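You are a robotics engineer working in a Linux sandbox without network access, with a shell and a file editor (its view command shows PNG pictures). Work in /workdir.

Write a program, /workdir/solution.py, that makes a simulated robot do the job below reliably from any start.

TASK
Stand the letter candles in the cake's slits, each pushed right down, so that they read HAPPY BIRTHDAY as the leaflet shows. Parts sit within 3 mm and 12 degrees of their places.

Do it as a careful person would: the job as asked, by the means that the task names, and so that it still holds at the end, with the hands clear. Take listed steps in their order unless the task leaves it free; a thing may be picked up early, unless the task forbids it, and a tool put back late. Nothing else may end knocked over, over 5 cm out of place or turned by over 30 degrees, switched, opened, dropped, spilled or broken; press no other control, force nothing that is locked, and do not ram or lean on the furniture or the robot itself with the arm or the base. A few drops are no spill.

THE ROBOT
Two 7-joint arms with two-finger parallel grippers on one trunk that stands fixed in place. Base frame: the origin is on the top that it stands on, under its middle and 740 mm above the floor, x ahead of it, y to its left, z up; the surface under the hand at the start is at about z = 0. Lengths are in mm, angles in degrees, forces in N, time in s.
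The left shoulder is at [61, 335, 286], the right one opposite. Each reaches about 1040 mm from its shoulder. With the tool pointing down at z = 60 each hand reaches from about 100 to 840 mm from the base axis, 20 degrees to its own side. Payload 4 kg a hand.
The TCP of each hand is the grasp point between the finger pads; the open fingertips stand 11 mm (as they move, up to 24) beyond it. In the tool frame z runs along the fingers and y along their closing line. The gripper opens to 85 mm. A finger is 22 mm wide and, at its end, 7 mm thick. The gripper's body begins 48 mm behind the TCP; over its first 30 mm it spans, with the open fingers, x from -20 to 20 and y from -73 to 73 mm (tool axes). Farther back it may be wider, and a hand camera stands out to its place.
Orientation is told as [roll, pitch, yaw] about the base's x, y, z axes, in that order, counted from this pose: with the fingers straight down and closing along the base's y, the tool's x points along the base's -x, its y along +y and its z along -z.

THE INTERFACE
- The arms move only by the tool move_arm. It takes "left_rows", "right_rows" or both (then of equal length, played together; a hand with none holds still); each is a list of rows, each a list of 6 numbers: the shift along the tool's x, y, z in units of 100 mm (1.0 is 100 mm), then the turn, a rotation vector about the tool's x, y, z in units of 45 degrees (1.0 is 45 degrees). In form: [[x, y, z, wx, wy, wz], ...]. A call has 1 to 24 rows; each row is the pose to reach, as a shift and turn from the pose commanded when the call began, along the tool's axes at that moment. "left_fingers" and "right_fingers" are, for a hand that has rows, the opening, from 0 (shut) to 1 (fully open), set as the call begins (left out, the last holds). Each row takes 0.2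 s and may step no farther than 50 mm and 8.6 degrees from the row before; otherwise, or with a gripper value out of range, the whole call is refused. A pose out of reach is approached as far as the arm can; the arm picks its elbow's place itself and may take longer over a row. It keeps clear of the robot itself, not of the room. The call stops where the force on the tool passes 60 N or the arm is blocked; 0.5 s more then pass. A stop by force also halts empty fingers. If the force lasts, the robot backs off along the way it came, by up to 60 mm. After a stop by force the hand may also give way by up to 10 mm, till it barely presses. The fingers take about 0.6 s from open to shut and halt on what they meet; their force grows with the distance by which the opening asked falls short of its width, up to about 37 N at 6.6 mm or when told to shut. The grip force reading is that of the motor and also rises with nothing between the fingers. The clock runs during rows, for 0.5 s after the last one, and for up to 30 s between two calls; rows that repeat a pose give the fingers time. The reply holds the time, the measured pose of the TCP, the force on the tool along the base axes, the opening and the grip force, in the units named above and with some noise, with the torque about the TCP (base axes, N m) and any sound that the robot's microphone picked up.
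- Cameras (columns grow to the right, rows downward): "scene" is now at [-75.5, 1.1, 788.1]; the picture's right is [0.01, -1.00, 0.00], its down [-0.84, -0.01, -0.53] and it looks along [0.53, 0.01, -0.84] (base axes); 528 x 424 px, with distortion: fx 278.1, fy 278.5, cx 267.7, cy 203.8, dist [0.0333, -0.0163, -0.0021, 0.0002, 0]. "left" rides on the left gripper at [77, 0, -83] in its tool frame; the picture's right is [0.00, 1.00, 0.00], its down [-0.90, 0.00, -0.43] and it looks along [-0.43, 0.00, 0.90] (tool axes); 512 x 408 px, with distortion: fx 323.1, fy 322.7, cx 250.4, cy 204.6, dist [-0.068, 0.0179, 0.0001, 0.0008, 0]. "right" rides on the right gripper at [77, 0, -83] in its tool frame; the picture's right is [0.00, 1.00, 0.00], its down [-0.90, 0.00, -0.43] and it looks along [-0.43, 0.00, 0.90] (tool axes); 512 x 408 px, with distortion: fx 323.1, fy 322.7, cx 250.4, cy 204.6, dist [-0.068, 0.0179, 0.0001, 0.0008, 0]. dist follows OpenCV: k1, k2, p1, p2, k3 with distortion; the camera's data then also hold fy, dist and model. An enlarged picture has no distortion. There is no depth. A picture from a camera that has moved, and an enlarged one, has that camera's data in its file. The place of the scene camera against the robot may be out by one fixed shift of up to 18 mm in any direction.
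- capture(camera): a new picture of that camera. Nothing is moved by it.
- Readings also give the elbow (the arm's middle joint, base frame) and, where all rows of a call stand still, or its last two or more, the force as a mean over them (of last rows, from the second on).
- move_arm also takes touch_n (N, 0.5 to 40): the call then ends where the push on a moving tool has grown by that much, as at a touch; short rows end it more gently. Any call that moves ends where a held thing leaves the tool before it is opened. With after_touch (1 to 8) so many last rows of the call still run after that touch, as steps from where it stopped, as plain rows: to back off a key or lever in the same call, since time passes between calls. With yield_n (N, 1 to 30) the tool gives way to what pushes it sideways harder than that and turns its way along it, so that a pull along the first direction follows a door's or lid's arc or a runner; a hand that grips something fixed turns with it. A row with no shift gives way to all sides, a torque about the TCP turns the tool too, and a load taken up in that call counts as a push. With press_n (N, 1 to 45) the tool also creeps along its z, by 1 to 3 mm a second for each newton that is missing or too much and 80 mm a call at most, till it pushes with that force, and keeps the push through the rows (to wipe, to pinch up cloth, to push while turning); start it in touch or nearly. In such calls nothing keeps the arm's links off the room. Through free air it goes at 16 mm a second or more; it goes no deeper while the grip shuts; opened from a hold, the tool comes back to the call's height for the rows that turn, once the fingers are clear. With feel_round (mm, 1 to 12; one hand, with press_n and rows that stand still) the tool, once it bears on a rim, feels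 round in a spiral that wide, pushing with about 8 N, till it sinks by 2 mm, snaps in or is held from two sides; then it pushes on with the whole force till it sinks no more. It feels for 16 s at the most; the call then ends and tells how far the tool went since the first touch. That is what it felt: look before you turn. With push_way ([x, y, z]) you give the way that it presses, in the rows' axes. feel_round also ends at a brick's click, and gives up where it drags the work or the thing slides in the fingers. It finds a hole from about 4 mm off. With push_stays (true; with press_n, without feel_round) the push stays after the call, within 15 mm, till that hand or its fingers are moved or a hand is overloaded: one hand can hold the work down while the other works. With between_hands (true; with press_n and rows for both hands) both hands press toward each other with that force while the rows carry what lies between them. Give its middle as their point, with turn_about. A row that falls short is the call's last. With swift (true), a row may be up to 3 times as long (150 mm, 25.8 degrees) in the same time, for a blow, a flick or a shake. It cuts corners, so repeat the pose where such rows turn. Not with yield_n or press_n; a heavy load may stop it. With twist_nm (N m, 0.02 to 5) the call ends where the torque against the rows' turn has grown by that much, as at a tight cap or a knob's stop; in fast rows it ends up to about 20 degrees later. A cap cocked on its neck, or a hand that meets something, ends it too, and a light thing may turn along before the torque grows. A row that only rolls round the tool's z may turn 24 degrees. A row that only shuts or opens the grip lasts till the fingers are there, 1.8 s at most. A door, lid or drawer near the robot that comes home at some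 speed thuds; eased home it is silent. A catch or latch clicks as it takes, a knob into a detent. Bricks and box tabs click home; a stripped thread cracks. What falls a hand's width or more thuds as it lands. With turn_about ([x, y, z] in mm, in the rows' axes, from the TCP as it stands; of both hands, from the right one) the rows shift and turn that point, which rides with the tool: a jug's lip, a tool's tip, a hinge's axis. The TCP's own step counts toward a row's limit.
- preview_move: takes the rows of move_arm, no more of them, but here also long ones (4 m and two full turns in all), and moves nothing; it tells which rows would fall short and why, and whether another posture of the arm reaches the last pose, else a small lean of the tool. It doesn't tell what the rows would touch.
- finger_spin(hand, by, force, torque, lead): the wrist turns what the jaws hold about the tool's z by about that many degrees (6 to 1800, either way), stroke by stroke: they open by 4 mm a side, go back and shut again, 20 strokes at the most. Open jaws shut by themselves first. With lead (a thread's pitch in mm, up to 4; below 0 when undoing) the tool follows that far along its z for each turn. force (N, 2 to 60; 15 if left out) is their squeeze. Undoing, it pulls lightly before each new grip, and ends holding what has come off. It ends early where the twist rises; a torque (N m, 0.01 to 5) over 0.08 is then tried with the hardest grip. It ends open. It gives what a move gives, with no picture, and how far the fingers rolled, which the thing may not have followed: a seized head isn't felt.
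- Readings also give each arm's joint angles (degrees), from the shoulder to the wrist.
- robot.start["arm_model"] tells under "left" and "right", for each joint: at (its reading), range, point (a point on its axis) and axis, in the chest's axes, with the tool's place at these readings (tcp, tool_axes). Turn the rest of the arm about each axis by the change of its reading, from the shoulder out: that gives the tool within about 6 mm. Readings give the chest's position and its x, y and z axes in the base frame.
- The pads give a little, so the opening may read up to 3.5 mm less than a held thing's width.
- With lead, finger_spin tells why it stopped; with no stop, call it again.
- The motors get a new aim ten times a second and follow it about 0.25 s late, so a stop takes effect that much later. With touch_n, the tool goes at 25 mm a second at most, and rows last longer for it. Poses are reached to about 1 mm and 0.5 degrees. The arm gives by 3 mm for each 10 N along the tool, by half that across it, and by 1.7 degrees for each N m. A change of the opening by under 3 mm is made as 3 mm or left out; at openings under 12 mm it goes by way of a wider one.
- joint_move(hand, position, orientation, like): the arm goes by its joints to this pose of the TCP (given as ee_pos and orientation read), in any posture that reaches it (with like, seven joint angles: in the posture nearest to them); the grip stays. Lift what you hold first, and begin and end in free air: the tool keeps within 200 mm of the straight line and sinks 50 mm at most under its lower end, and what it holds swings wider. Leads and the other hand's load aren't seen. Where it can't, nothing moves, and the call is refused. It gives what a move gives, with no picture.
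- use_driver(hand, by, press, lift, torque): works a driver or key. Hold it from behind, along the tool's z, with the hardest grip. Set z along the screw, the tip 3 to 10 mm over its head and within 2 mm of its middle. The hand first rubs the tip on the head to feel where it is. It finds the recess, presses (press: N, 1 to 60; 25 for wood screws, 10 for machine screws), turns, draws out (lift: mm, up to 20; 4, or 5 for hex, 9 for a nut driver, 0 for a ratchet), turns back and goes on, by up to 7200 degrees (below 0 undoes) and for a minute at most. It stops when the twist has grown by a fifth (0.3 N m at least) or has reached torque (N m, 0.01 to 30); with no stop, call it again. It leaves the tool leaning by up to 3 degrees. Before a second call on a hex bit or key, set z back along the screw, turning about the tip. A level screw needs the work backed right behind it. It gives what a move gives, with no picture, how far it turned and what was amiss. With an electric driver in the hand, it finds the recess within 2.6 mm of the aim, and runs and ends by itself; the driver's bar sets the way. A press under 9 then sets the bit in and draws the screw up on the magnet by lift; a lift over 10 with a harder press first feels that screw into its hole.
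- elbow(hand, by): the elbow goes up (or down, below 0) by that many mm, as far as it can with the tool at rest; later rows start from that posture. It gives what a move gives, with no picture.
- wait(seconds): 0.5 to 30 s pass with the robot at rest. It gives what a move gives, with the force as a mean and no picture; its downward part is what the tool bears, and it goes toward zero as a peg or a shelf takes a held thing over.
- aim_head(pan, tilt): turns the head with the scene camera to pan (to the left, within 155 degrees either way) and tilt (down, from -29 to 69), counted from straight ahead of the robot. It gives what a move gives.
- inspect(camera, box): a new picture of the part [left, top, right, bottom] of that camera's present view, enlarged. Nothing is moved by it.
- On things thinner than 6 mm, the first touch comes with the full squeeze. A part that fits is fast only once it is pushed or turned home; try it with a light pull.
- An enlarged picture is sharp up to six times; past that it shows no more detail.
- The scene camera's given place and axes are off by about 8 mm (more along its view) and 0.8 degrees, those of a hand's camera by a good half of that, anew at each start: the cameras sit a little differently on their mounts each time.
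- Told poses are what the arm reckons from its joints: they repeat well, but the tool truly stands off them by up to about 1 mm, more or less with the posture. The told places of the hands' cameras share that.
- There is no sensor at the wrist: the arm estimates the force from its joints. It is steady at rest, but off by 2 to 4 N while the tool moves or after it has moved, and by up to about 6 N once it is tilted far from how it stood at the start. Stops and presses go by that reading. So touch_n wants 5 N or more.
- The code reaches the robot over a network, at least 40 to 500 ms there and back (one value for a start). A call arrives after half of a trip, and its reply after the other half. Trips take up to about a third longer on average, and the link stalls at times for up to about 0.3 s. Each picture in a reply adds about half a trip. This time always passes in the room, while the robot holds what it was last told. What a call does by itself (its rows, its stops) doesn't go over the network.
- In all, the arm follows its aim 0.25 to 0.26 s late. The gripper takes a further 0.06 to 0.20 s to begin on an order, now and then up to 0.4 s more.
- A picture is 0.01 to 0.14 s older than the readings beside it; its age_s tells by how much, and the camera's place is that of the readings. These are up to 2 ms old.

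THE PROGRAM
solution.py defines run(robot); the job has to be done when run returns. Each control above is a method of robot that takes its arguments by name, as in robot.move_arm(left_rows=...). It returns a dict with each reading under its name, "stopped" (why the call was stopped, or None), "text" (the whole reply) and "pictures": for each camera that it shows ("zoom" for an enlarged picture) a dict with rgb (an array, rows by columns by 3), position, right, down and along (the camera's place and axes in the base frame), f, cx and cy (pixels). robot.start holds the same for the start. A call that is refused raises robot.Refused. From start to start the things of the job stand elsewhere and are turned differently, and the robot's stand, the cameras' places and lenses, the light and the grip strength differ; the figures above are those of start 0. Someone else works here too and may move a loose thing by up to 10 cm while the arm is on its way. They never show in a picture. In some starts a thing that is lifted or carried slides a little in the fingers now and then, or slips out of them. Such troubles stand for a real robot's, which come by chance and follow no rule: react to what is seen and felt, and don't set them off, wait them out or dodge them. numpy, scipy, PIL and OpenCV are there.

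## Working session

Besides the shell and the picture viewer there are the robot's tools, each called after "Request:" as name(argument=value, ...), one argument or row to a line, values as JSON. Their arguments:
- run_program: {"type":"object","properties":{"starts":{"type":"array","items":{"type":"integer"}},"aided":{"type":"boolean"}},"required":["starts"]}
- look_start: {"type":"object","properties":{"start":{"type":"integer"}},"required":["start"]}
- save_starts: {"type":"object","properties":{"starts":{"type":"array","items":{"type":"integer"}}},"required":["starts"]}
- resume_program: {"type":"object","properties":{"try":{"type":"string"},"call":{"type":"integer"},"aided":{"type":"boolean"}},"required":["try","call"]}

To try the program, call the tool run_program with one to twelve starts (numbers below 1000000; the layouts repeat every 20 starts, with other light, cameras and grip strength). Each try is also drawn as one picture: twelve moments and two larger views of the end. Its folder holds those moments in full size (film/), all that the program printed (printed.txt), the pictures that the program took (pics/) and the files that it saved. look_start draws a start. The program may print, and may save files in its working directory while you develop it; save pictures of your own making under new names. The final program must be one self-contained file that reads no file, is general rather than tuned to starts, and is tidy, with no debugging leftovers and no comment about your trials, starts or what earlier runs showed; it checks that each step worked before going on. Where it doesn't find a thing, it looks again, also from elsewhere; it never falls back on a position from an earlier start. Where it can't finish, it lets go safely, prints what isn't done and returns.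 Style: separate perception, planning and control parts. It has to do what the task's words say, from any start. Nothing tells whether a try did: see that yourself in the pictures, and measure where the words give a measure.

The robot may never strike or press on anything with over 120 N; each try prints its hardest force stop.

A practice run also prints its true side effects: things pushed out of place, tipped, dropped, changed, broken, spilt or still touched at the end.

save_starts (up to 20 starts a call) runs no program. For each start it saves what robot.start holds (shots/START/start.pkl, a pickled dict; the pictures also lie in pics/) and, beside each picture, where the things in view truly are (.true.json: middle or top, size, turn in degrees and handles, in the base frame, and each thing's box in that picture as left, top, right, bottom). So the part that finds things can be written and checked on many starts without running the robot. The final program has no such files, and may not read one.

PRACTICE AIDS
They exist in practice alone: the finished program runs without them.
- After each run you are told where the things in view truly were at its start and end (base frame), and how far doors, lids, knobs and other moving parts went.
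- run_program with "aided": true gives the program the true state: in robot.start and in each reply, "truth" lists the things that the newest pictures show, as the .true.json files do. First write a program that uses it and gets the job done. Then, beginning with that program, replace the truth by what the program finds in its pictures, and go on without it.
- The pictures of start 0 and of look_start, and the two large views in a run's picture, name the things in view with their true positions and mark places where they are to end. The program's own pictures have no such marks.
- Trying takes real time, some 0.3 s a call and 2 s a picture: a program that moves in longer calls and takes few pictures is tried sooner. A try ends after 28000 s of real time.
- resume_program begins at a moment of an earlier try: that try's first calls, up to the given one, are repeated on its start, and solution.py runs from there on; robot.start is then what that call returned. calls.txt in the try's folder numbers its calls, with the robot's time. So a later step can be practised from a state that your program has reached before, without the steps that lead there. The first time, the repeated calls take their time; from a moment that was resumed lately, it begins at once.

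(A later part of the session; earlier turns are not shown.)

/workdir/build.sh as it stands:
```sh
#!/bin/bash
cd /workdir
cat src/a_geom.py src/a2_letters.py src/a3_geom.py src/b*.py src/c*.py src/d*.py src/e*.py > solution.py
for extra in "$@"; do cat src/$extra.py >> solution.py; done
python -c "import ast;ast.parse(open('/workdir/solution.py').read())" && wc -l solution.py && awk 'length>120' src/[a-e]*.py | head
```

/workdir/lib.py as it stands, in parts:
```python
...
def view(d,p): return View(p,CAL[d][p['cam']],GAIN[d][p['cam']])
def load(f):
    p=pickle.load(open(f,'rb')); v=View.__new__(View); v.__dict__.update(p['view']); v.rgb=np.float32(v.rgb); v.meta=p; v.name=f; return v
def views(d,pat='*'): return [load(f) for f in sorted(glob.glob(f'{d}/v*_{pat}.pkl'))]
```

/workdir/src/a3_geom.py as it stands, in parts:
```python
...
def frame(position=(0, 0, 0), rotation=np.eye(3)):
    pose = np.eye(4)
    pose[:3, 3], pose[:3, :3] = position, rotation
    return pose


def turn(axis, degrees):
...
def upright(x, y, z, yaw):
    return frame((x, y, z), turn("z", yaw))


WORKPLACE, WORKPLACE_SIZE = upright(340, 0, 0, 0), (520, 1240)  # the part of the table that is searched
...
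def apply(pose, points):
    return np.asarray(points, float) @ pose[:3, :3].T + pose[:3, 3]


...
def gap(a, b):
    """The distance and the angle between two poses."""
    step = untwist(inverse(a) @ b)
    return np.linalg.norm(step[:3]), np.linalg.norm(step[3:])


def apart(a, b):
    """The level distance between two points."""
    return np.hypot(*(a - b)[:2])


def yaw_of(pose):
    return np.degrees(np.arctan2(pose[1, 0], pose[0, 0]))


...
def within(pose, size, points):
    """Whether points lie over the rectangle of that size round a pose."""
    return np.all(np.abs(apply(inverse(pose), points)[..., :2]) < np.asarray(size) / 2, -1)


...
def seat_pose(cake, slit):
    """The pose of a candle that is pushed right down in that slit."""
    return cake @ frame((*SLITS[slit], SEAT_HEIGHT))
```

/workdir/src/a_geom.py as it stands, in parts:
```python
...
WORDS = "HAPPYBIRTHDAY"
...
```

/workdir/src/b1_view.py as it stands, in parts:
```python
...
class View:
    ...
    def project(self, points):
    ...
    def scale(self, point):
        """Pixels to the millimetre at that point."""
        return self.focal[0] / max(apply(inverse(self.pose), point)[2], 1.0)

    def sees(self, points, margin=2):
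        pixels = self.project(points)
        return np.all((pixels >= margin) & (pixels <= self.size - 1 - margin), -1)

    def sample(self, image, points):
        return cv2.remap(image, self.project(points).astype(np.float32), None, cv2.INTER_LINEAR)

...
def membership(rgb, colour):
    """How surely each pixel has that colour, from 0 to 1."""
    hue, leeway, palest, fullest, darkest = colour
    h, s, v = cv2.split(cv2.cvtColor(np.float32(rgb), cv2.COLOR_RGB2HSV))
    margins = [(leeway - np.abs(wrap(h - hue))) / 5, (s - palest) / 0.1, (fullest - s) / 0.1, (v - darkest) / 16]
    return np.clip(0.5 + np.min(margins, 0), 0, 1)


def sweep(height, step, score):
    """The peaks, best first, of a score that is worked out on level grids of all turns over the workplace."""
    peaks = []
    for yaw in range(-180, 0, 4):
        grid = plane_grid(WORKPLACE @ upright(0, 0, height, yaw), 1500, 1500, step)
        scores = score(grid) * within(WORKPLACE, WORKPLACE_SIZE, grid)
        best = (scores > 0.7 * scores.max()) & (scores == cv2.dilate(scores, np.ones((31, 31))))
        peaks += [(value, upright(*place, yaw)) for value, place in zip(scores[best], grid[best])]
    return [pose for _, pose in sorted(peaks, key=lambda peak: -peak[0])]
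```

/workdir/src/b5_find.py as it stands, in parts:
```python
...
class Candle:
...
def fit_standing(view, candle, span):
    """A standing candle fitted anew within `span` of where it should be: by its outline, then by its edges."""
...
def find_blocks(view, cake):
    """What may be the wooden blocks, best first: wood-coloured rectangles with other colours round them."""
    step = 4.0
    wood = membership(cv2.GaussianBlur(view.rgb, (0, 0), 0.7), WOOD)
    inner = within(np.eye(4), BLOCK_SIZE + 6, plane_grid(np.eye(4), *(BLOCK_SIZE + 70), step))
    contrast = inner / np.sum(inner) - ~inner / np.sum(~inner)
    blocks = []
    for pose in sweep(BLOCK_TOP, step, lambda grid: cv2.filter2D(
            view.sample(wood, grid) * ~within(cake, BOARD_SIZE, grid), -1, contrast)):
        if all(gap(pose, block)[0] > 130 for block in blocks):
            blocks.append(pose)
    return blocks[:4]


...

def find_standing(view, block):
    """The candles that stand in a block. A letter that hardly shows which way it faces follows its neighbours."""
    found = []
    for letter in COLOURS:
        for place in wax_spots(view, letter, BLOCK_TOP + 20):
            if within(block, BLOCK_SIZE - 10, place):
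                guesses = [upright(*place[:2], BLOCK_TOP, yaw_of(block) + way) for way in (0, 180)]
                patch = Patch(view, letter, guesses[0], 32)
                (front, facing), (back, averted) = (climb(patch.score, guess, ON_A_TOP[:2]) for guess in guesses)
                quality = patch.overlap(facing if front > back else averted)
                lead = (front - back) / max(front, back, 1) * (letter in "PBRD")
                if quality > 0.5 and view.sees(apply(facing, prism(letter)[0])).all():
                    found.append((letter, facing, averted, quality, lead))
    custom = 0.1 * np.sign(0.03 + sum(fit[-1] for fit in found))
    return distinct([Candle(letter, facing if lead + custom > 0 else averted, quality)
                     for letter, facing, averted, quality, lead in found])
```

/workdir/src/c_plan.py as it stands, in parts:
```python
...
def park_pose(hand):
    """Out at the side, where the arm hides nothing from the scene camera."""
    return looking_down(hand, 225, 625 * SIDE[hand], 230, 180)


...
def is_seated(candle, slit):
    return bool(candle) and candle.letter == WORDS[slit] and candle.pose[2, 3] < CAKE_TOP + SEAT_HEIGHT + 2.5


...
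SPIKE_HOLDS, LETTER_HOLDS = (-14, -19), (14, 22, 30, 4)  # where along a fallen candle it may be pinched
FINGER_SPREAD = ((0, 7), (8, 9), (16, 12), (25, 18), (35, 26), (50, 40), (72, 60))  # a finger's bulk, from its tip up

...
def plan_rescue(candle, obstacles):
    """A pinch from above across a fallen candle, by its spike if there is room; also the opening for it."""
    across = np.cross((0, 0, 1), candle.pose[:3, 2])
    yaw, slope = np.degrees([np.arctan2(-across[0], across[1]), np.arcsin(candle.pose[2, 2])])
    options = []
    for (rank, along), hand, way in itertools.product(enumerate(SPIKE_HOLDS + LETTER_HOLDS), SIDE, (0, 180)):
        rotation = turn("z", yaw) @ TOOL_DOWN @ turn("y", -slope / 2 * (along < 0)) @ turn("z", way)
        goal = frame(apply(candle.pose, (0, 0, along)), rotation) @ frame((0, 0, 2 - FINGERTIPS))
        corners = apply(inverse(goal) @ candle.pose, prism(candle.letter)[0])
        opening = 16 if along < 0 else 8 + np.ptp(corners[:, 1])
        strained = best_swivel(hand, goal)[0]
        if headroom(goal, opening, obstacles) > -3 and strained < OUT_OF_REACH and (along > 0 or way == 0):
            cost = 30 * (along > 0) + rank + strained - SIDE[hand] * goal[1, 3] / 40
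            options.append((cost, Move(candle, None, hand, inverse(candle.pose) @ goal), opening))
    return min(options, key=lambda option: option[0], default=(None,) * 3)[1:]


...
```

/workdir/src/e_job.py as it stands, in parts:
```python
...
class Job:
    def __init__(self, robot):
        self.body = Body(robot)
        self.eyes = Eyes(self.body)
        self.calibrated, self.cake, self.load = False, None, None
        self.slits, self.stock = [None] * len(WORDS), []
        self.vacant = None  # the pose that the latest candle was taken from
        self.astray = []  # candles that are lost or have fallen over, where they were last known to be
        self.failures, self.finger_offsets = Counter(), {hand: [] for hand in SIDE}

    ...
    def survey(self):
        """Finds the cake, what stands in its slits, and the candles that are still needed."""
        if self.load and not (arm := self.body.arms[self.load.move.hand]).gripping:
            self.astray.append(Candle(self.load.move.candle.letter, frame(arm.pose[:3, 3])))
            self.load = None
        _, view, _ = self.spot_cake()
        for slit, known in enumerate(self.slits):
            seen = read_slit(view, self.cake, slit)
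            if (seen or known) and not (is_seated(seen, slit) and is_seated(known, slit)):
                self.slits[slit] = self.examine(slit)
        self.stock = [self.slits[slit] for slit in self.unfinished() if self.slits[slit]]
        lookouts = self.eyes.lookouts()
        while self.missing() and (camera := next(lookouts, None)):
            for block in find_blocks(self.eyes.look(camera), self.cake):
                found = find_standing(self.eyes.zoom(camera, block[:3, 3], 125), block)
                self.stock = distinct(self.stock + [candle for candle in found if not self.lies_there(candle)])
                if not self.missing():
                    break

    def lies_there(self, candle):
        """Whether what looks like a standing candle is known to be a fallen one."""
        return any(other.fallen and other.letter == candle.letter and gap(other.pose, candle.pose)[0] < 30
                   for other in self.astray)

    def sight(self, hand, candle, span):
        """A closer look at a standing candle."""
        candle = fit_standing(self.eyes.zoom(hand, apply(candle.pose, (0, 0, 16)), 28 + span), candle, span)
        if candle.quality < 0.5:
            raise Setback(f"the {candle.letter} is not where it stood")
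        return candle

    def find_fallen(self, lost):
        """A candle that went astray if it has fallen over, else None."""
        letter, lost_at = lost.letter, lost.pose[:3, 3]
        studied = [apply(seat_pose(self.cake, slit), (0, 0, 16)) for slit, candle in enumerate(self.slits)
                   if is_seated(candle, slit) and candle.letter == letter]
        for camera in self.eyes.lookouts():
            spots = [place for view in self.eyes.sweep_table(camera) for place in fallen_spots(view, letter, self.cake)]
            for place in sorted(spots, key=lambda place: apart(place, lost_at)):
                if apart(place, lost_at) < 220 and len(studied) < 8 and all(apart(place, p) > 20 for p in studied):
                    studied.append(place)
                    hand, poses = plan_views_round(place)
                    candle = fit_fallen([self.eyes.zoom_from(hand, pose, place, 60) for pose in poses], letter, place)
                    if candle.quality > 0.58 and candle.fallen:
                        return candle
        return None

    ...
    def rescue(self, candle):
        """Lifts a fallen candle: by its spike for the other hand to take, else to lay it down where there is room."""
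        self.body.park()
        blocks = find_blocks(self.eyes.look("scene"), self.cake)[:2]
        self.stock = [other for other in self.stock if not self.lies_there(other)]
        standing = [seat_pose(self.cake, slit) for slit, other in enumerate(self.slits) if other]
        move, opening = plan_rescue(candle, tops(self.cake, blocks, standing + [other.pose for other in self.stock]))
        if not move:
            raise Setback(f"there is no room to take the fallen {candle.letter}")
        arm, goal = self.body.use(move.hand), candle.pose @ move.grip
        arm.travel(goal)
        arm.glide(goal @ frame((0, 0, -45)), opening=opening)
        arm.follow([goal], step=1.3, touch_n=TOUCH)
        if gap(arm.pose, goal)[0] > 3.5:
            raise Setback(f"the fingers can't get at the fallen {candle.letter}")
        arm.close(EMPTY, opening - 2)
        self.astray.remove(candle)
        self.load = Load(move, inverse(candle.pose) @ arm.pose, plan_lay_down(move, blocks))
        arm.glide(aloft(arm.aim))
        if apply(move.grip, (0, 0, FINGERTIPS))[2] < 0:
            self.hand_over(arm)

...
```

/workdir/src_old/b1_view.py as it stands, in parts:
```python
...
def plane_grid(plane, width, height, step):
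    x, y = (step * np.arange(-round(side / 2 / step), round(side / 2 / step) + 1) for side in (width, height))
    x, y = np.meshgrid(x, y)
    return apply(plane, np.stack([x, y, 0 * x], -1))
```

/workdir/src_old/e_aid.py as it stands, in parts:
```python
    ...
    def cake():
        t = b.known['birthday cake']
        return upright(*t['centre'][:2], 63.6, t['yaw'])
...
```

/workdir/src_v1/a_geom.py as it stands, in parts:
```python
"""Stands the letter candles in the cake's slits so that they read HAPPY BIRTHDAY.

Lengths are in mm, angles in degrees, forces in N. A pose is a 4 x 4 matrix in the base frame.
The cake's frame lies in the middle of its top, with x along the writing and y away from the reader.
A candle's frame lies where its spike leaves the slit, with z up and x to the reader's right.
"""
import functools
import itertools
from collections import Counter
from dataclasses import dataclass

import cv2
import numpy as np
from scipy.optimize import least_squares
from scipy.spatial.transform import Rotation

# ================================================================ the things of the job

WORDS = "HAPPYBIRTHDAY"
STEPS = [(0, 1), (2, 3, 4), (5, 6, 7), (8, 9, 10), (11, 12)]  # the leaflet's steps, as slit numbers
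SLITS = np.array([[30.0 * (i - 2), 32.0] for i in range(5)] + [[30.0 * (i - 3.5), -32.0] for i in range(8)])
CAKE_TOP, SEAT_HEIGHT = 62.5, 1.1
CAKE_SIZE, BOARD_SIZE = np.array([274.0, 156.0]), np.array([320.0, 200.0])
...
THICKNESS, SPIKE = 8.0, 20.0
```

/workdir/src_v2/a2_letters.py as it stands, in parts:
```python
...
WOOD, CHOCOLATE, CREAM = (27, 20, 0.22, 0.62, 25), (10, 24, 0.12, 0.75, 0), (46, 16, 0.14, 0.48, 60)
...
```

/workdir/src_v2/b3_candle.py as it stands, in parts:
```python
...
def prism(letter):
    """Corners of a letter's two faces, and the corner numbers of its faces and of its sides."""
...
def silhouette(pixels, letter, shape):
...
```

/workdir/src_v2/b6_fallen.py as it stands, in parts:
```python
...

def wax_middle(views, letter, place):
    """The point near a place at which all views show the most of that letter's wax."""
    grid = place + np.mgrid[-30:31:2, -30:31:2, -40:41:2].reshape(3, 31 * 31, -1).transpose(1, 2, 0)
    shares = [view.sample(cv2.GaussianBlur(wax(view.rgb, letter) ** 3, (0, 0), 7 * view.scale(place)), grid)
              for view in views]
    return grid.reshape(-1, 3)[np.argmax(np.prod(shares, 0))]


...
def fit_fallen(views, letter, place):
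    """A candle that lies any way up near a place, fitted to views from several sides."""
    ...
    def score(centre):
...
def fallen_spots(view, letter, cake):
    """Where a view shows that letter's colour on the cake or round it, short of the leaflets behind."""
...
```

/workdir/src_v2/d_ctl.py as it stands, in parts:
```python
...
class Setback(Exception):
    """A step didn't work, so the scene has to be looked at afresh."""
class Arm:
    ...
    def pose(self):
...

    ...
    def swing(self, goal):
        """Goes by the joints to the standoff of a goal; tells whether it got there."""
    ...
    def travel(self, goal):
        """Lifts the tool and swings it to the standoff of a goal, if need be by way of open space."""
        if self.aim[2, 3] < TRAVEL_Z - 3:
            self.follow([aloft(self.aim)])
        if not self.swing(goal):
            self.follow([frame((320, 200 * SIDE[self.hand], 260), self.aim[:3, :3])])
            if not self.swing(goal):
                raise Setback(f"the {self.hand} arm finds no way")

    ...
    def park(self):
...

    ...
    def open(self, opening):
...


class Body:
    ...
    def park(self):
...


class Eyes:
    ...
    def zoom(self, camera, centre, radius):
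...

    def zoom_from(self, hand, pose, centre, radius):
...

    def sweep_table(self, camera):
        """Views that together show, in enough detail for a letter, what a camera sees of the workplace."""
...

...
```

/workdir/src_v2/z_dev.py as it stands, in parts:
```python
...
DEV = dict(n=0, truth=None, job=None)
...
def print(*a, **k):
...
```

View /workdir/my/m.png

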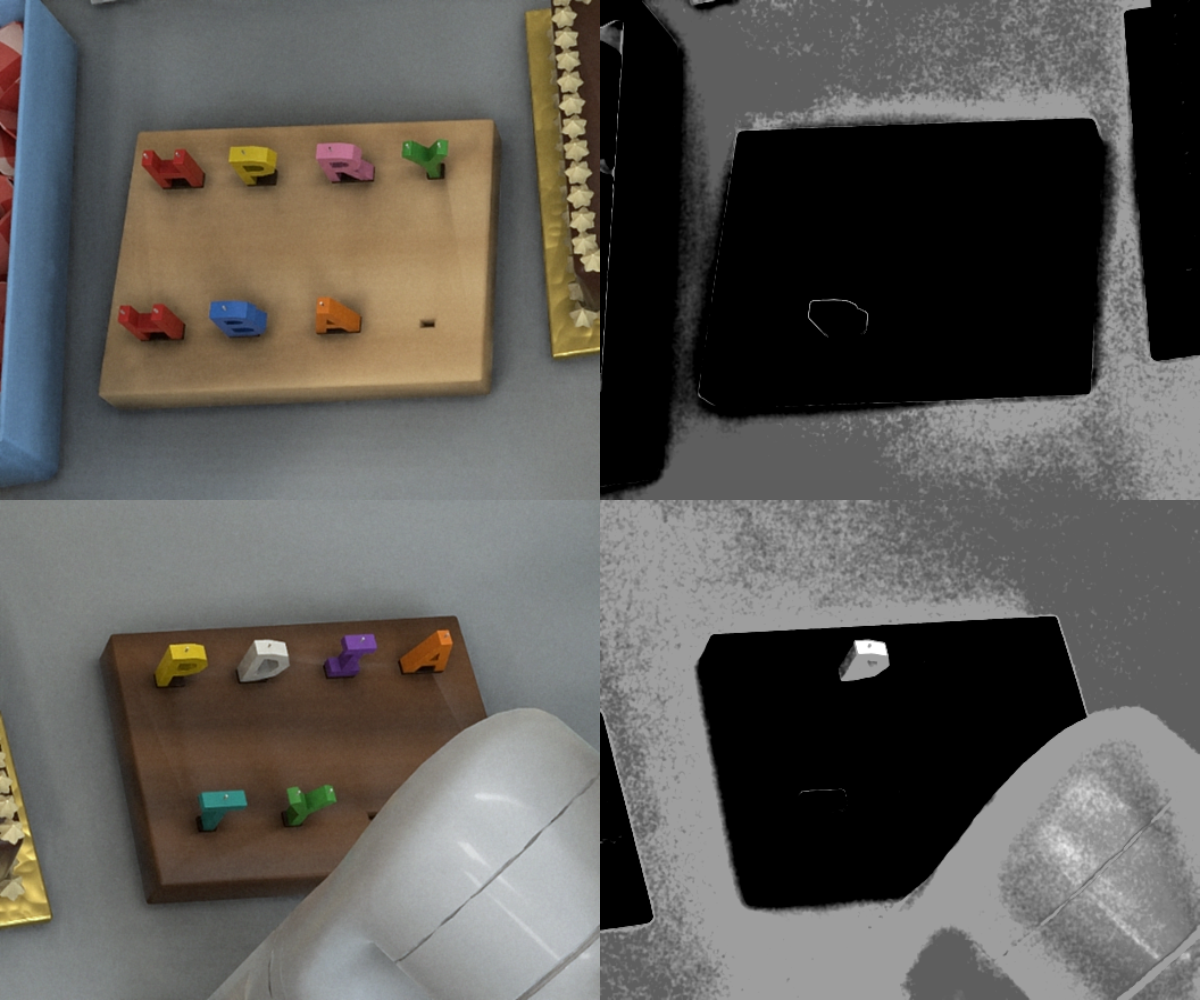

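```bash
cd /workdir && cat > edit.py <<'EOF'
def sub(p,*pairs):
    p='/workdir/src/'+p; s=open(p).read()
    for a,b in pairs:
        assert s.count(a)==1,(p,a,s.count(a))
        s=s.replace(a,b)
    open(p,'w').write(s)
def between(p,a,b,new):
    p='/workdir/src/'+p; s=open(p).read(); i=s.index(a); j=s.index(b,i)
    open(p,'w').write(s[:i]+new+s[j:])
EOF
python - <<'EOF'
from edit import *
sub('b1_view.py',('''        scores = score(grid) * within(WORKPLACE, WORKPLACE_SIZE, grid)
        best = (scores > 0.7 * scores.max()) & (scores == cv2.dilate(scores, np.ones((31, 31))))
''','''        scores, inside = score(grid), within(WORKPLACE, WORKPLACE_SIZE, grid)
        best = inside & (scores > 0.5 * scores[inside].max()) & (scores == cv2.dilate(scores, np.ones((31, 31))))
'''))
sub('b5_find.py',('contrast = inner / np.sum(inner) - ~inner / np.sum(~inner)','contrast = inner / np.sum(inner) - 2 * ~inner / np.sum(~inner)'),
('''def find_standing(view, block):''','''def on_wood(view, pose):
    """Whether wood shows round a candle's foot."""
    ground = plane_grid(pose, 36, 36, 2.0)
    return membership(view.sample(view.rgb, ground), WOOD).mean() > 0.3


def find_standing(view, block):'''),
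('if quality > 0.5 and view.sees(','if quality > 0.5 and on_wood(view, facing) and view.sees('))
sub('b6_fallen.py',('''def wax_middle(''','''def without(view, candles):
    """The view with these candles blacked out."""
    for candle in candles:
        corners = apply(candle.pose, prism(candle.letter)[0])
        if view.sees(corners).any():
            margin = np.ones((3 + 2 * int(1.5 * view.scale(corners[0])),) * 2, np.uint8)
            view.rgb[cv2.dilate(silhouette(view.project(corners), candle.letter, view.rgb.shape[:2]), margin) > 0] = 0
    return view


def wax_middle('''))
sub('c_plan.py',('((0, 7), (8, 9), (16, 12), (25, 18), (35, 26), (50, 40), (72, 60))','((0, 7), (6, 12), (20, 13), (34, 13), (38, 32), (65, 52))'),
('opening = 16 if along < 0','opening = 14 if along < 0'))
sub('d_ctl.py',('''            if not self.swing(goal):
                raise Setback(f"the {self.hand} arm finds no way")''','''            if not (self.swing(goal) or (self.swing(park_pose(self.hand)) and self.swing(goal))):
                raise Setback(f"the {self.hand} arm finds no way")'''),
('if need be by way of open space."""','if need be by way of open space or its park."""'))
sub('e_job.py',('''        self.failures, self.finger_offsets''','''        self.misses = []  # candles that a closer look didn't bear out
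        self.failures, self.finger_offsets'''),
('if not self.lies_there(candle)])','if not self.is_false(candle)])'),
('if not self.lies_there(other)]','if not self.is_false(other)]'),
('''        candle = fit_standing(self.eyes.zoom(hand, apply(candle.pose, (0, 0, 16)), 28 + span), candle, span)
        if candle.quality < 0.5:
            raise Setback(f"the {candle.letter} is not where it stood")
        return candle
''','''        seen = fit_standing(self.eyes.zoom(hand, apply(candle.pose, (0, 0, 16)), 28 + span), candle, span)
        shift, angle = gap(seen.pose, candle.pose)
        if seen.quality < 0.5 or shift > span + 8 or angle > span + 8:
            self.misses.append(candle)
            raise Setback(f"the {candle.letter} is not where it stood")
        return seen
'''),
('''        studied = [apply(seat_pose(self.cake, slit), (0, 0, 16)) for slit, candle in enumerate(self.slits)
                   if is_seated(candle, slit) and candle.letter == letter]
''','''        seated = [Candle(letter, seat_pose(self.cake, slit)) for slit, candle in enumerate(self.slits)
                  if is_seated(candle, slit) and candle.letter == letter]
        studied = []
'''),
('''            spots = [place for view in self.eyes.sweep_table(camera) for place in fallen_spots(view, letter, self.cake)]
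''','''            views = [without(view, seated) for view in self.eyes.sweep_table(camera)]
            spots = [place for view in views for place in fallen_spots(view, letter, self.cake)]
'''),
('''                    candle = fit_fallen([self.eyes.zoom_from(hand, pose, place, 60) for pose in poses], letter, place)
''','''                    views = [without(self.eyes.zoom_from(hand, pose, place, 60), seated) for pose in poses]
                    candle = fit_fallen(views, letter, place)
'''))
between('e_job.py','    def lies_there','    def sight','''    def is_false(self, candle):
        """Whether what looks like a standing candle is known to be a fallen one, or was twice not borne out."""
        def alike(others, reach):
            return sum(other.letter == candle.letter and gap(other.pose, candle.pose)[0] < reach for other in others)
        return alike([other for other in self.astray if other.fallen], 30) or alike(self.misses, 12) >= 2

''')
EOF
cat > t46.py <<'EOF'
from lib import *
import re,lib
vals=[]
_ow=on_wood
def on_wood2(view,pose):
    m=membership(view.sample(view.rgb, plane_grid(pose, 36, 36, 2.0)), WOOD).mean(); vals.append((round(float(m),2),view.name[5:-11],view.meta['cam'],int(pose[0,3]),int(pose[1,3]))); return _ow(view,pose)
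lib.on_wood=on_wood2
from collections import Counter
for d in sorted(glob.glob('runs/01[2-9]_*')):
    log=open(d+'/log.txt').read()
    m=re.findall(r'calibrate .*\(([-\d.]+),([-\d.]+),62.5 y([-\d.]+)\)',log)[-1]; cake=upright(float(m[0]),float(m[1]),62.5,float(m[2]))
    V=views(d,'survey'); v=V[0]
    bl=find_blocks(v,cake); found=[]
    for z in V[1:3]:
        b=min(bl[:2],key=lambda b:apart(b[:3,3],z.meta['args'][0])); found+=find_standing(z,b)
    c=Counter(x.letter for x in found)
    print(d[5:],len(bl),c-Counter(WORDS),Counter(WORDS)-c,[ (x.letter,round(yaw_of(x.pose))) for x in found if x.letter in 'PBRD' and not -130<yaw_of(x.pose)<-50])
for f in ['v498','v546','v587','v606']:
    z=load(f'runs/019_start6/{f}_survey.pkl'); print(f,[(c.letter,c.quality) for c in find_standing(z,upright(*z.meta['args'][0],-36))])
print(sorted(vals)[:24])
EOF
python t46.py
```

```text
012_start108 2 Counter() Counter() []
012_start109 4 Counter() Counter() []
012_start110 2 Counter() Counter() []
012_start111 2 Counter() Counter() []
012_start112 4 Counter() Counter() []
012_start113 4 Counter() Counter() []
012_start114 4 Counter() Counter() []
012_start117 4 Counter() Counter() []
013_start200 4 Counter() Counter() []
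013_start201 4 Counter() Counter() []
013_start202 4 Counter() Counter() []
013_start203 4 Counter() Counter() []
013_start215 3 Counter() Counter() []
013_start216 4 Counter() Counter() []
013_start218 4 Counter() Counter() []
013_start219 2 Counter() Counter() []
014_start201 4 Counter() Counter() []
014_start203 4 Counter() Counter() []
014_start219 2 Counter() Counter() []
015_start0 4 Counter() Counter() []
015_start1 4 Counter() Counter() []
015_start2 4 Counter() Counter() []
016_start13 4 Counter() Counter() []
016_start4 4 Counter() Counter() []
016_start6 4 Counter() Counter() []
016_start9 4 Counter() Counter() []
017_start0 4 Counter() Counter() []
018_start2 4 Counter() Counter() []
019_start0 4 Counter() Counter() []
019_start2 4 Counter() Counter() []
019_start6 4 Counter() Counter() []
v498 [('T', 0.7060672193732682)]
v546 []
v587 []
v606 []
[(0.0, '013_start219/v046', 'scene', 173, -477), (0.0, '014_start219/v046', 'scene', 173, -477), (0.0, '019_start6/v546', 'left', 348, -172), (0.0, '019_start6/v587', 'left', 348, -172), (0.01, '019_start6/v606', 'right', 491, -589), (0.42, '019_start6/v498', 'scene', 359, -638), (0.57, '012_start111/v050', 'scene', 316, -529), (0.61, '015_start0/v051', 'scene', 383, 252), (0.61, '019_start0/v051', 'scene', 382, 252), (0.62, '012_start111/v050', 'scene', 324, -397), (0.62, '012_start113/v047', 'scene', 290, 305), (0.62, '013_start200/v052', 'scene', 383, 253), (0.62, '013_start202/v051', 'scene', 368, 204), (0.62, '013_start218/v048', 'scene', 290, 192), (0.62, '013_start218/v048', 'scene', 371, 150), (0.62, '017_start0/v051', 'scene', 383, 252), (0.63, '012_start108/v045', 'scene', 287, 204), (0.63, '012_start110/v045', 'scene', 274, 193), (0.63, '012_start110/v046', 'scene', 283, -320), (0.63, '012_start111/v049', 'scene',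 337, 154), (0.63, '012_start112/v049', 'scene', 341, 272), (0.63, '012_start113/v048', 'scene', 254, -219), (0.63, '012_start114/v047', 'scene', 369, 189), (0.63, '012_start114/v048', 'scene', 358, -454)]
```

```bash
cd /workdir && cat > src/z_move.py <<'EOF'


_pick = Job.pick
def pick(self, move):
    DEV['p'] = DEV.get('p', 0) + 1
    rng = DEV.setdefault('rng2', np.random.default_rng(int(abs(self.cake[1, 3]) * 10)))
    which = DEV.setdefault('which2', rng.choice(np.arange(1, 15), 4, replace=False).tolist())
    if DEV['p'] in which:
        r, a, w = rng.choice([rng.uniform(4, 20), rng.uniform(20, 100)]), rng.uniform(0, 7), rng.normal(0, 4)
        def moved(about): return frame(about + (r * np.cos(a), r * np.sin(a), 0), turn('z', w)) @ frame(-about)
        if which.index(DEV['p']) % 2:
            self.cake = moved(self.cake[:3, 3]) @ self.cake; print("dev: cake belief moved", round(r), round(w))
        else:
            m = moved(move.candle.pose[:3, 3].copy()); side = np.sign(move.candle.pose[1, 3])
            for c in self.stock:
                if np.sign(c.pose[1, 3]) == side: c.pose = m @ c.pose
            print("dev: block belief moved", round(r), round(w))
    _pick(self, move)
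Job.pick = pick
EOF
./build.sh z_dev z_lose z_move; cat > ends.py <<'EOF'
import sys,re,glob
for d in sorted(glob.glob('/workdir/runs/'+sys.argv[1]+'_*')):
    print(d[-14:]); 
    for l in open(d+'/log.txt'):
        if re.search('fit_fallen|plan_rescue|PRINT',l): print('  ',l.strip()[:170])
EOF
```

```text
1519 solution.py
```

Request:
run_program(
  starts=[19,11,8],
  aided=true,
)

```text
start 19: the program ran to its end; ended at 1045 s after 559 calls; force stops 0; side effects: none; picture: runs/020_start19/film.png
truly, at the start (base frame, mm): birthday cake middle [264.0, -100.0, 34.0], turned -91.0 degrees; red letter candle middle [282.0, 241.0, 34.0], turned -97.0 degrees; yellow letter candle middle [277.0, 198.0, 34.0], turned -97.0 degrees; pink letter candle middle [271.0, 153.0, 34.0], turned -97.0 degrees; green letter candle middle [266.0, 110.0, 34.0], turned -97.0 degrees; red letter candle middle [202.0, 251.0, 34.0], turned -97.0 degrees; blue letter candle middle [197.0, 207.0, 34.0], turned -97.0 degrees; orange letter candle middle [192.0, 163.0, 34.0], turned -97.0 degrees; yellow letter candle middle [270.0, -348.0, 34.0], turned -96.0 degrees; white letter candle middle [266.0, -392.0, 34.0], turned -96.0 degrees; purple letter candle middle [262.0, -436.0, 34.0], turned -96.0 degrees; orange letter candle middle [258.0, -480.0, 34.0], turned -96.0 degrees; teal letter candle middle [191.0, -341.0, 34.0], turned -96.0 degrees; green letter candle middle [187.0, -385.0, 34.0], turned -96.0 degrees; icing leaflet middle [537.0, -353.0, 133.0], turned -90.0 degrees; candle leaflet middle [510.0, 95.0, 133.0], turned -89.0 degrees
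truly, at the end (base frame, mm): birthday cake middle [264.0, -100.0, 34.0], turned -91.0 degrees; red letter candle middle [297.0, -41.0, 70.0], turned -91.0 degrees; yellow letter candle middle [296.0, -101.0, 70.0], turned -91.0 degrees; pink letter candle middle [233.0, -55.0, 70.0], turned -91.0 degrees; green letter candle middle [295.0, -161.0, 70.0], turned -91.0 degrees; red letter candle middle [231.0, -115.0, 70.0], turned -91.0 degrees; blue letter candle middle [234.0, 5.0, 70.0], turned -91.0 degrees; orange letter candle middle [231.0, -174.0, 70.0], turned -91.0 degrees; yellow letter candle middle [295.0, -131.0, 70.0], turned -91.0 degrees; white letter candle middle [231.0, -145.0, 70.0], turned -91.0 degrees; purple letter candle middle [233.0, -25.0, 70.0], turned 89.0 degrees; orange letter candle middle [296.0, -71.0, 70.0], turned 89.0 degrees; teal letter candle middle [232.0, -84.0, 70.0], turned -91.0 degrees; green letter candle middle [230.0, -205.0, 70.0], turned -91.0 degrees; teal t-shirt middle [329.0, -755.0, 35.0], its own corners (two of the hem, then the upper outer ends) [[410.0, -760.0, 2.0], [334.0, -778.0, 1.0], [313.0, -657.0, 1.0], [390.0, -828.0, 3.0]], the middle of its top edge [237.0, -703.0, 2.0], 17% lying open; walnut candle block middle [224.0, -410.0, 14.0], turned -95.0 degrees
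truly, parts that move: light switch rocker turns from -7 (shut) to 7 (open) degrees: 7 at the start, 7 to 7 on the way, 7 at the end
57 dev: letting go of A [ 279.8 -245.1   48.3]
59 Looking again: the candle is not in the fingers.
101 REFUSED joint_move it found no way there; nothing moved {'hand': 'right', 'position': [296.2942848176956, -61.360395620096995, 179.9999999999999], 'orientation': [0.0, -5.0274493401074825, -90.69079297479364], 'like': [51.338627082394886, 18.50139324423138, -0.0, 110.23732282737666, 3.7608225529973196, 55.286249685941414, 35.719730675537384]}
114 dev: block belief moved 60 -8
117 Looking again: the H is not where it stood.
179 dev: letting go of P [291.4 -42.8  56.6]
181 Looking again: the candle is not in the fingers.
273 dev: insertion took 7 calls [-0.1  0.4  1.4]
320 dev: cake belief moved 43 0
333 dev: letting go of I [ 212.5 -112.8   54.5]
335 Looking again: the candle is not in the fingers.
411 dev: cake belief moved 6 1
427 Looking again: the slit for the D is not where it was.
517 dev: block belief moved 18 -1
523 Looking again: the Y is not where it stood.
559 All candles are seated: HAPPY BIRTHDAY.

start 11: the program ran to its end; ended at 980 s after 555 calls; force stops 0; side effects: none; picture: runs/020_start11/film.png
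truly, at the start (base frame, mm): birthday cake middle [338.0, -116.0, 34.0], turned -92.0 degrees; red letter candle middle [338.0, 243.0, 34.0], turned -90.0 degrees; yellow letter candle middle [338.0, 199.0, 34.0], turned -90.0 degrees; pink letter candle middle [338.0, 155.0, 34.0], turned -90.0 degrees; red letter candle middle [258.0, 243.0, 34.0], turned -90.0 degrees; blue letter candle middle [258.0, 199.0, 34.0], turned -90.0 degrees; orange letter candle middle [258.0, 155.0, 34.0], turned -90.0 degrees; yellow letter candle middle [325.0, -397.0, 34.0], turned -94.0 degrees; white letter candle middle [322.0, -441.0, 34.0], turned -94.0 degrees; purple letter candle middle [319.0, -485.0, 34.0], turned -94.0 degrees; orange letter candle middle [316.0, -528.0, 34.0], turned -94.0 degrees; teal letter candle middle [245.0, -391.0, 34.0], turned -94.0 degrees; green letter candle middle [242.0, -435.0, 34.0], turned -94.0 degrees; candle leaflet middle [576.0, 160.0, 133.0], turned -88.0 degrees; light switch rocker middle [685.0, 270.0, 453.0], turned to 7.0 degrees (shut -7.0, open 7.0); icing leaflet middle [587.0, -353.0, 133.0], turned -90.0 degrees
truly, at the end (base frame, mm): birthday cake middle [338.0, -116.0, 34.0], turned -92.0 degrees; red letter candle middle [372.0, -57.0, 70.0], turned -92.0 degrees; yellow letter candle middle [369.0, -147.0, 70.0], turned -92.0 degrees; pink letter candle middle [308.0, -70.0, 70.0], turned -92.0 degrees; green letter candle middle [368.0, -177.0, 70.0], turned -92.0 degrees; red letter candle middle [305.0, -130.0, 70.0], turned -92.0 degrees; blue letter candle middle [309.0, -10.0, 70.0], turned -92.0 degrees; orange letter candle middle [285.0, 42.0, 12.0], turned -80.0 degrees; yellow letter candle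 middle [370.0, -117.0, 70.0], turned -92.0 degrees; white letter candle middle [307.0, -166.0, 75.0], turned 139.0 degrees; purple letter candle middle [309.0, -40.0, 70.0], turned 88.0 degrees; orange letter candle middle [371.0, -87.0, 70.0], turned -92.0 degrees; teal letter candle middle [306.0, -100.0, 70.0], turned -92.0 degrees; green letter candle middle [303.0, -220.0, 70.0], turned -92.0 degrees; walnut candle block middle [278.0, -460.0, 14.0], turned -94.0 degrees; teal t-shirt middle [379.0, -755.0, 35.0], its own corners (two of the hem, then the upper outer ends) [[460.0, -760.0, 2.0], [384.0, -778.0, 1.0], [363.0, -657.0, 1.0], [440.0, -828.0, 3.0]], the middle of its top edge [287.0, -703.0, 2.0], 17% lying open
truly, parts that move: light switch rocker turns from -7 (shut) to 7 (open) degrees: 7 at the start, 7 to 7 on the way, 7 at the end
49 dev: cake belief moved 19 -1
60 Looking again: the slit for the H is not where it was.
93 dev: letting go of A [311.1  41.2  44.8]
95 Looking again: the candle is not in the fingers.
128 dev: cake belief moved 12 -2
141 Looking again: the slit for the A is not where it was.
252 dev: block belief moved 15 4
264 dev: letting go of I [ 316.5 -438.1   31.5]
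266 Looking again: the candle is not in the fingers.
339 dev: block belief moved 39 -1
342 Looking again: the R is not where it stood.
424 dev: letting go of D [ 305.5 -196.9   58.9]
426 Looking again: the candle is not in the fingers.
555 Not done: A (slit 12).

start 8: the program ran to its end; ended at 1305 s after 673 calls; force stops 0; side effects: none; picture: runs/020_start8/film.png
truly, at the start (base frame, mm): birthday cake middle [256.0, -73.0, 34.0], turned -73.0 degrees; red letter candle middle [288.0, 293.0, 34.0], turned -90.0 degrees; yellow letter candle middle [288.0, 249.0, 34.0], turned -90.0 degrees; pink letter candle middle [288.0, 205.0, 34.0], turned -90.0 degrees; green letter candle middle [288.0, 161.0, 34.0], turned -90.0 degrees; red letter candle middle [208.0, 293.0, 34.0], turned -90.0 degrees; blue letter candle middle [208.0, 249.0, 34.0], turned -90.0 degrees; orange letter candle middle [208.0, 205.0, 34.0], turned -90.0 degrees; yellow letter candle middle [265.0, -319.0, 34.0], turned -87.0 degrees; white letter candle middle [268.0, -363.0, 34.0], turned -87.0 degrees; purple letter candle middle [270.0, -407.0, 34.0], turned -87.0 degrees; orange letter candle middle [273.0, -451.0, 34.0], turned -87.0 degrees; teal letter candle middle [185.0, -324.0, 34.0], turned -87.0 degrees; green letter candle middle [188.0, -368.0, 34.0], turned -87.0 degrees; icing leaflet middle [537.0, -303.0, 133.0], turned -90.0 degrees; candle leaflet middle [517.0, 145.0, 133.0], turned -91.0 degrees
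truly, at the end (base frame, mm): birthday cake middle [256.0, -73.0, 34.0], turned -73.0 degrees; red letter candle middle [269.0, -7.0, 70.0], turned -73.0 degrees; yellow letter candle middle [287.0, -64.0, 70.0], turned -73.0 degrees; pink letter candle middle [212.0, -40.0, 70.0], turned -73.0 degrees; green letter candle middle [304.0, -121.0, 70.0], turned -73.0 degrees; red letter candle middle [230.0, -97.0, 70.0], turned -73.0 degrees; blue letter candle middle [195.0, 18.0, 70.0], turned -73.0 degrees; orange letter candle middle [248.0, -154.0, 70.0], turned -73.0 degrees; yellow letter candle middle [296.0, -93.0, 70.0], turned -73.0 degrees; white letter candle middle [242.0, 177.0, 39.0], turned -83.0 degrees; purple letter candle middle [204.0, -11.0, 70.0], turned -73.0 degrees; orange letter candle middle [278.0, -36.0, 70.0], turned -73.0 degrees; teal letter candle middle [221.0, -69.0, 70.0], turned -73.0 degrees; green letter candle middle [257.0, -183.0, 70.0], turned -73.0 degrees; teal t-shirt middle [329.0, -705.0, 35.0], its own corners (two of the hem, then the upper outer ends) [[410.0, -709.0, 2.0], [334.0, -728.0, 1.0], [313.0, -607.0, 1.0], [390.0, -778.0, 3.0]], the middle of its top edge [237.0, -652.0, 2.0], 17% lying open; red tea towel middle [267.0, 446.0, 23.0], its own corners [[150.0, 516.0, 35.0], [175.0, 364.0, 53.0], [369.0, 374.0, 39.0], [386.0, 511.0, 16.0]], 21% lying open
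90 dev: block belief moved 14 -5
115 Looking again: the P is not where it stood.
123 dev: cake belief moved 82 -1
134 Looking again: the slit for the P is not where it was.
143 dev: letting go of P [287.  -14.5  58.1]
145 Looking again: the candle is not in the fingers.
200 dev: cake belief moved 55 -4
212 Looking again: the slit for the P is not where it was.
244 dev: letting go of R [271.3 155.3  35.2]
246 Looking again: the candle is not in the fingers.
356 dev: letting go of D [ 256.2 -265.    42.5]
358 Looking again: the candle is not in the fingers.
430 Looking again: the D is not where it stood.
484 Looking again: the D is not where it stood.
538 Looking again: the D is not where it stood.
611 dev: block belief moved 37 -6
615 Looking again: the A is not where it stood.
673 Not done: D (slit 11).
```

```bash
cd /workdir && ls && ls runs | tail -30 && wc -l src/*.py && cat build.sh
```

```text
base.py
build.sh
cal1.py
e1.py
e2.py
edit.py
ends.py
geo.py
inh.py
kin.py
lib.py
mont.py
my
pics
plantest.py
runs
shots
show.py
solution.py
src
src_old
src_v1
src_v2
start0
t1.py
t10.py
t11.py
t12.py
t13.py
t14.py
t15.py
t16.py
t17.py
t18.py
t19.py
t2.py
t20.py
t21.py
t22.py
t23.py
t24.py
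t25.py
t26.py
t27.py
t28.py
t29.py
t3.py
t30.py
t31.py
t32.py
t33.py
t34.py
t35.py
t36.py
t37.py
t38.py
t39.py
t4.py
t40.py
t41.py
t42.py
t43.py
t44.py
t45.py
t46.py
t5.py
t6.py
t7.py
t8.py
t9.py
012_start112
012_start113
012_start114
012_start117
013_start200
013_start201
013_start202
013_start203
013_start215
013_start216
013_start218
013_start219
014_start201
014_start203
014_start219
015_start0
015_start1
015_start2
016_start13
016_start4
016_start6
016_start9
017_start0
018_start2
019_start0
019_start2
019_start6
020_start11
020_start19
020_start8
   32 src/a2_letters.py
   85 src/a3_geom.py
   27 src/a_geom.py
   69 src/b1_view.py
  133 src/b2_cake.py
   84 src/b3_candle.py
   84 src/b4_edges.py
  104 src/b5_find.py
   61 src/b6_fallen.py
  229 src/c_plan.py
  178 src/d_ctl.py
  327 src/e_job.py
   64 src/z_dev.py
   33 src/z_drop.py
   11 src/z_exam.py
   23 src/z_lose.py
   19 src/z_move.py
 1563 total
#!/bin/bash
cd /workdir
cat src/a_geom.py src/a2_letters.py src/a3_geom.py src/b*.py src/c*.py src/d*.py src/e*.py > solution.py
for extra in "$@"; do cat src/$extra.py >> solution.py; done
python -c "import ast;ast.parse(open('/workdir/solution.py').read())" && wc -l solution.py && awk 'length>120' src/[a-e]*.py | head
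```

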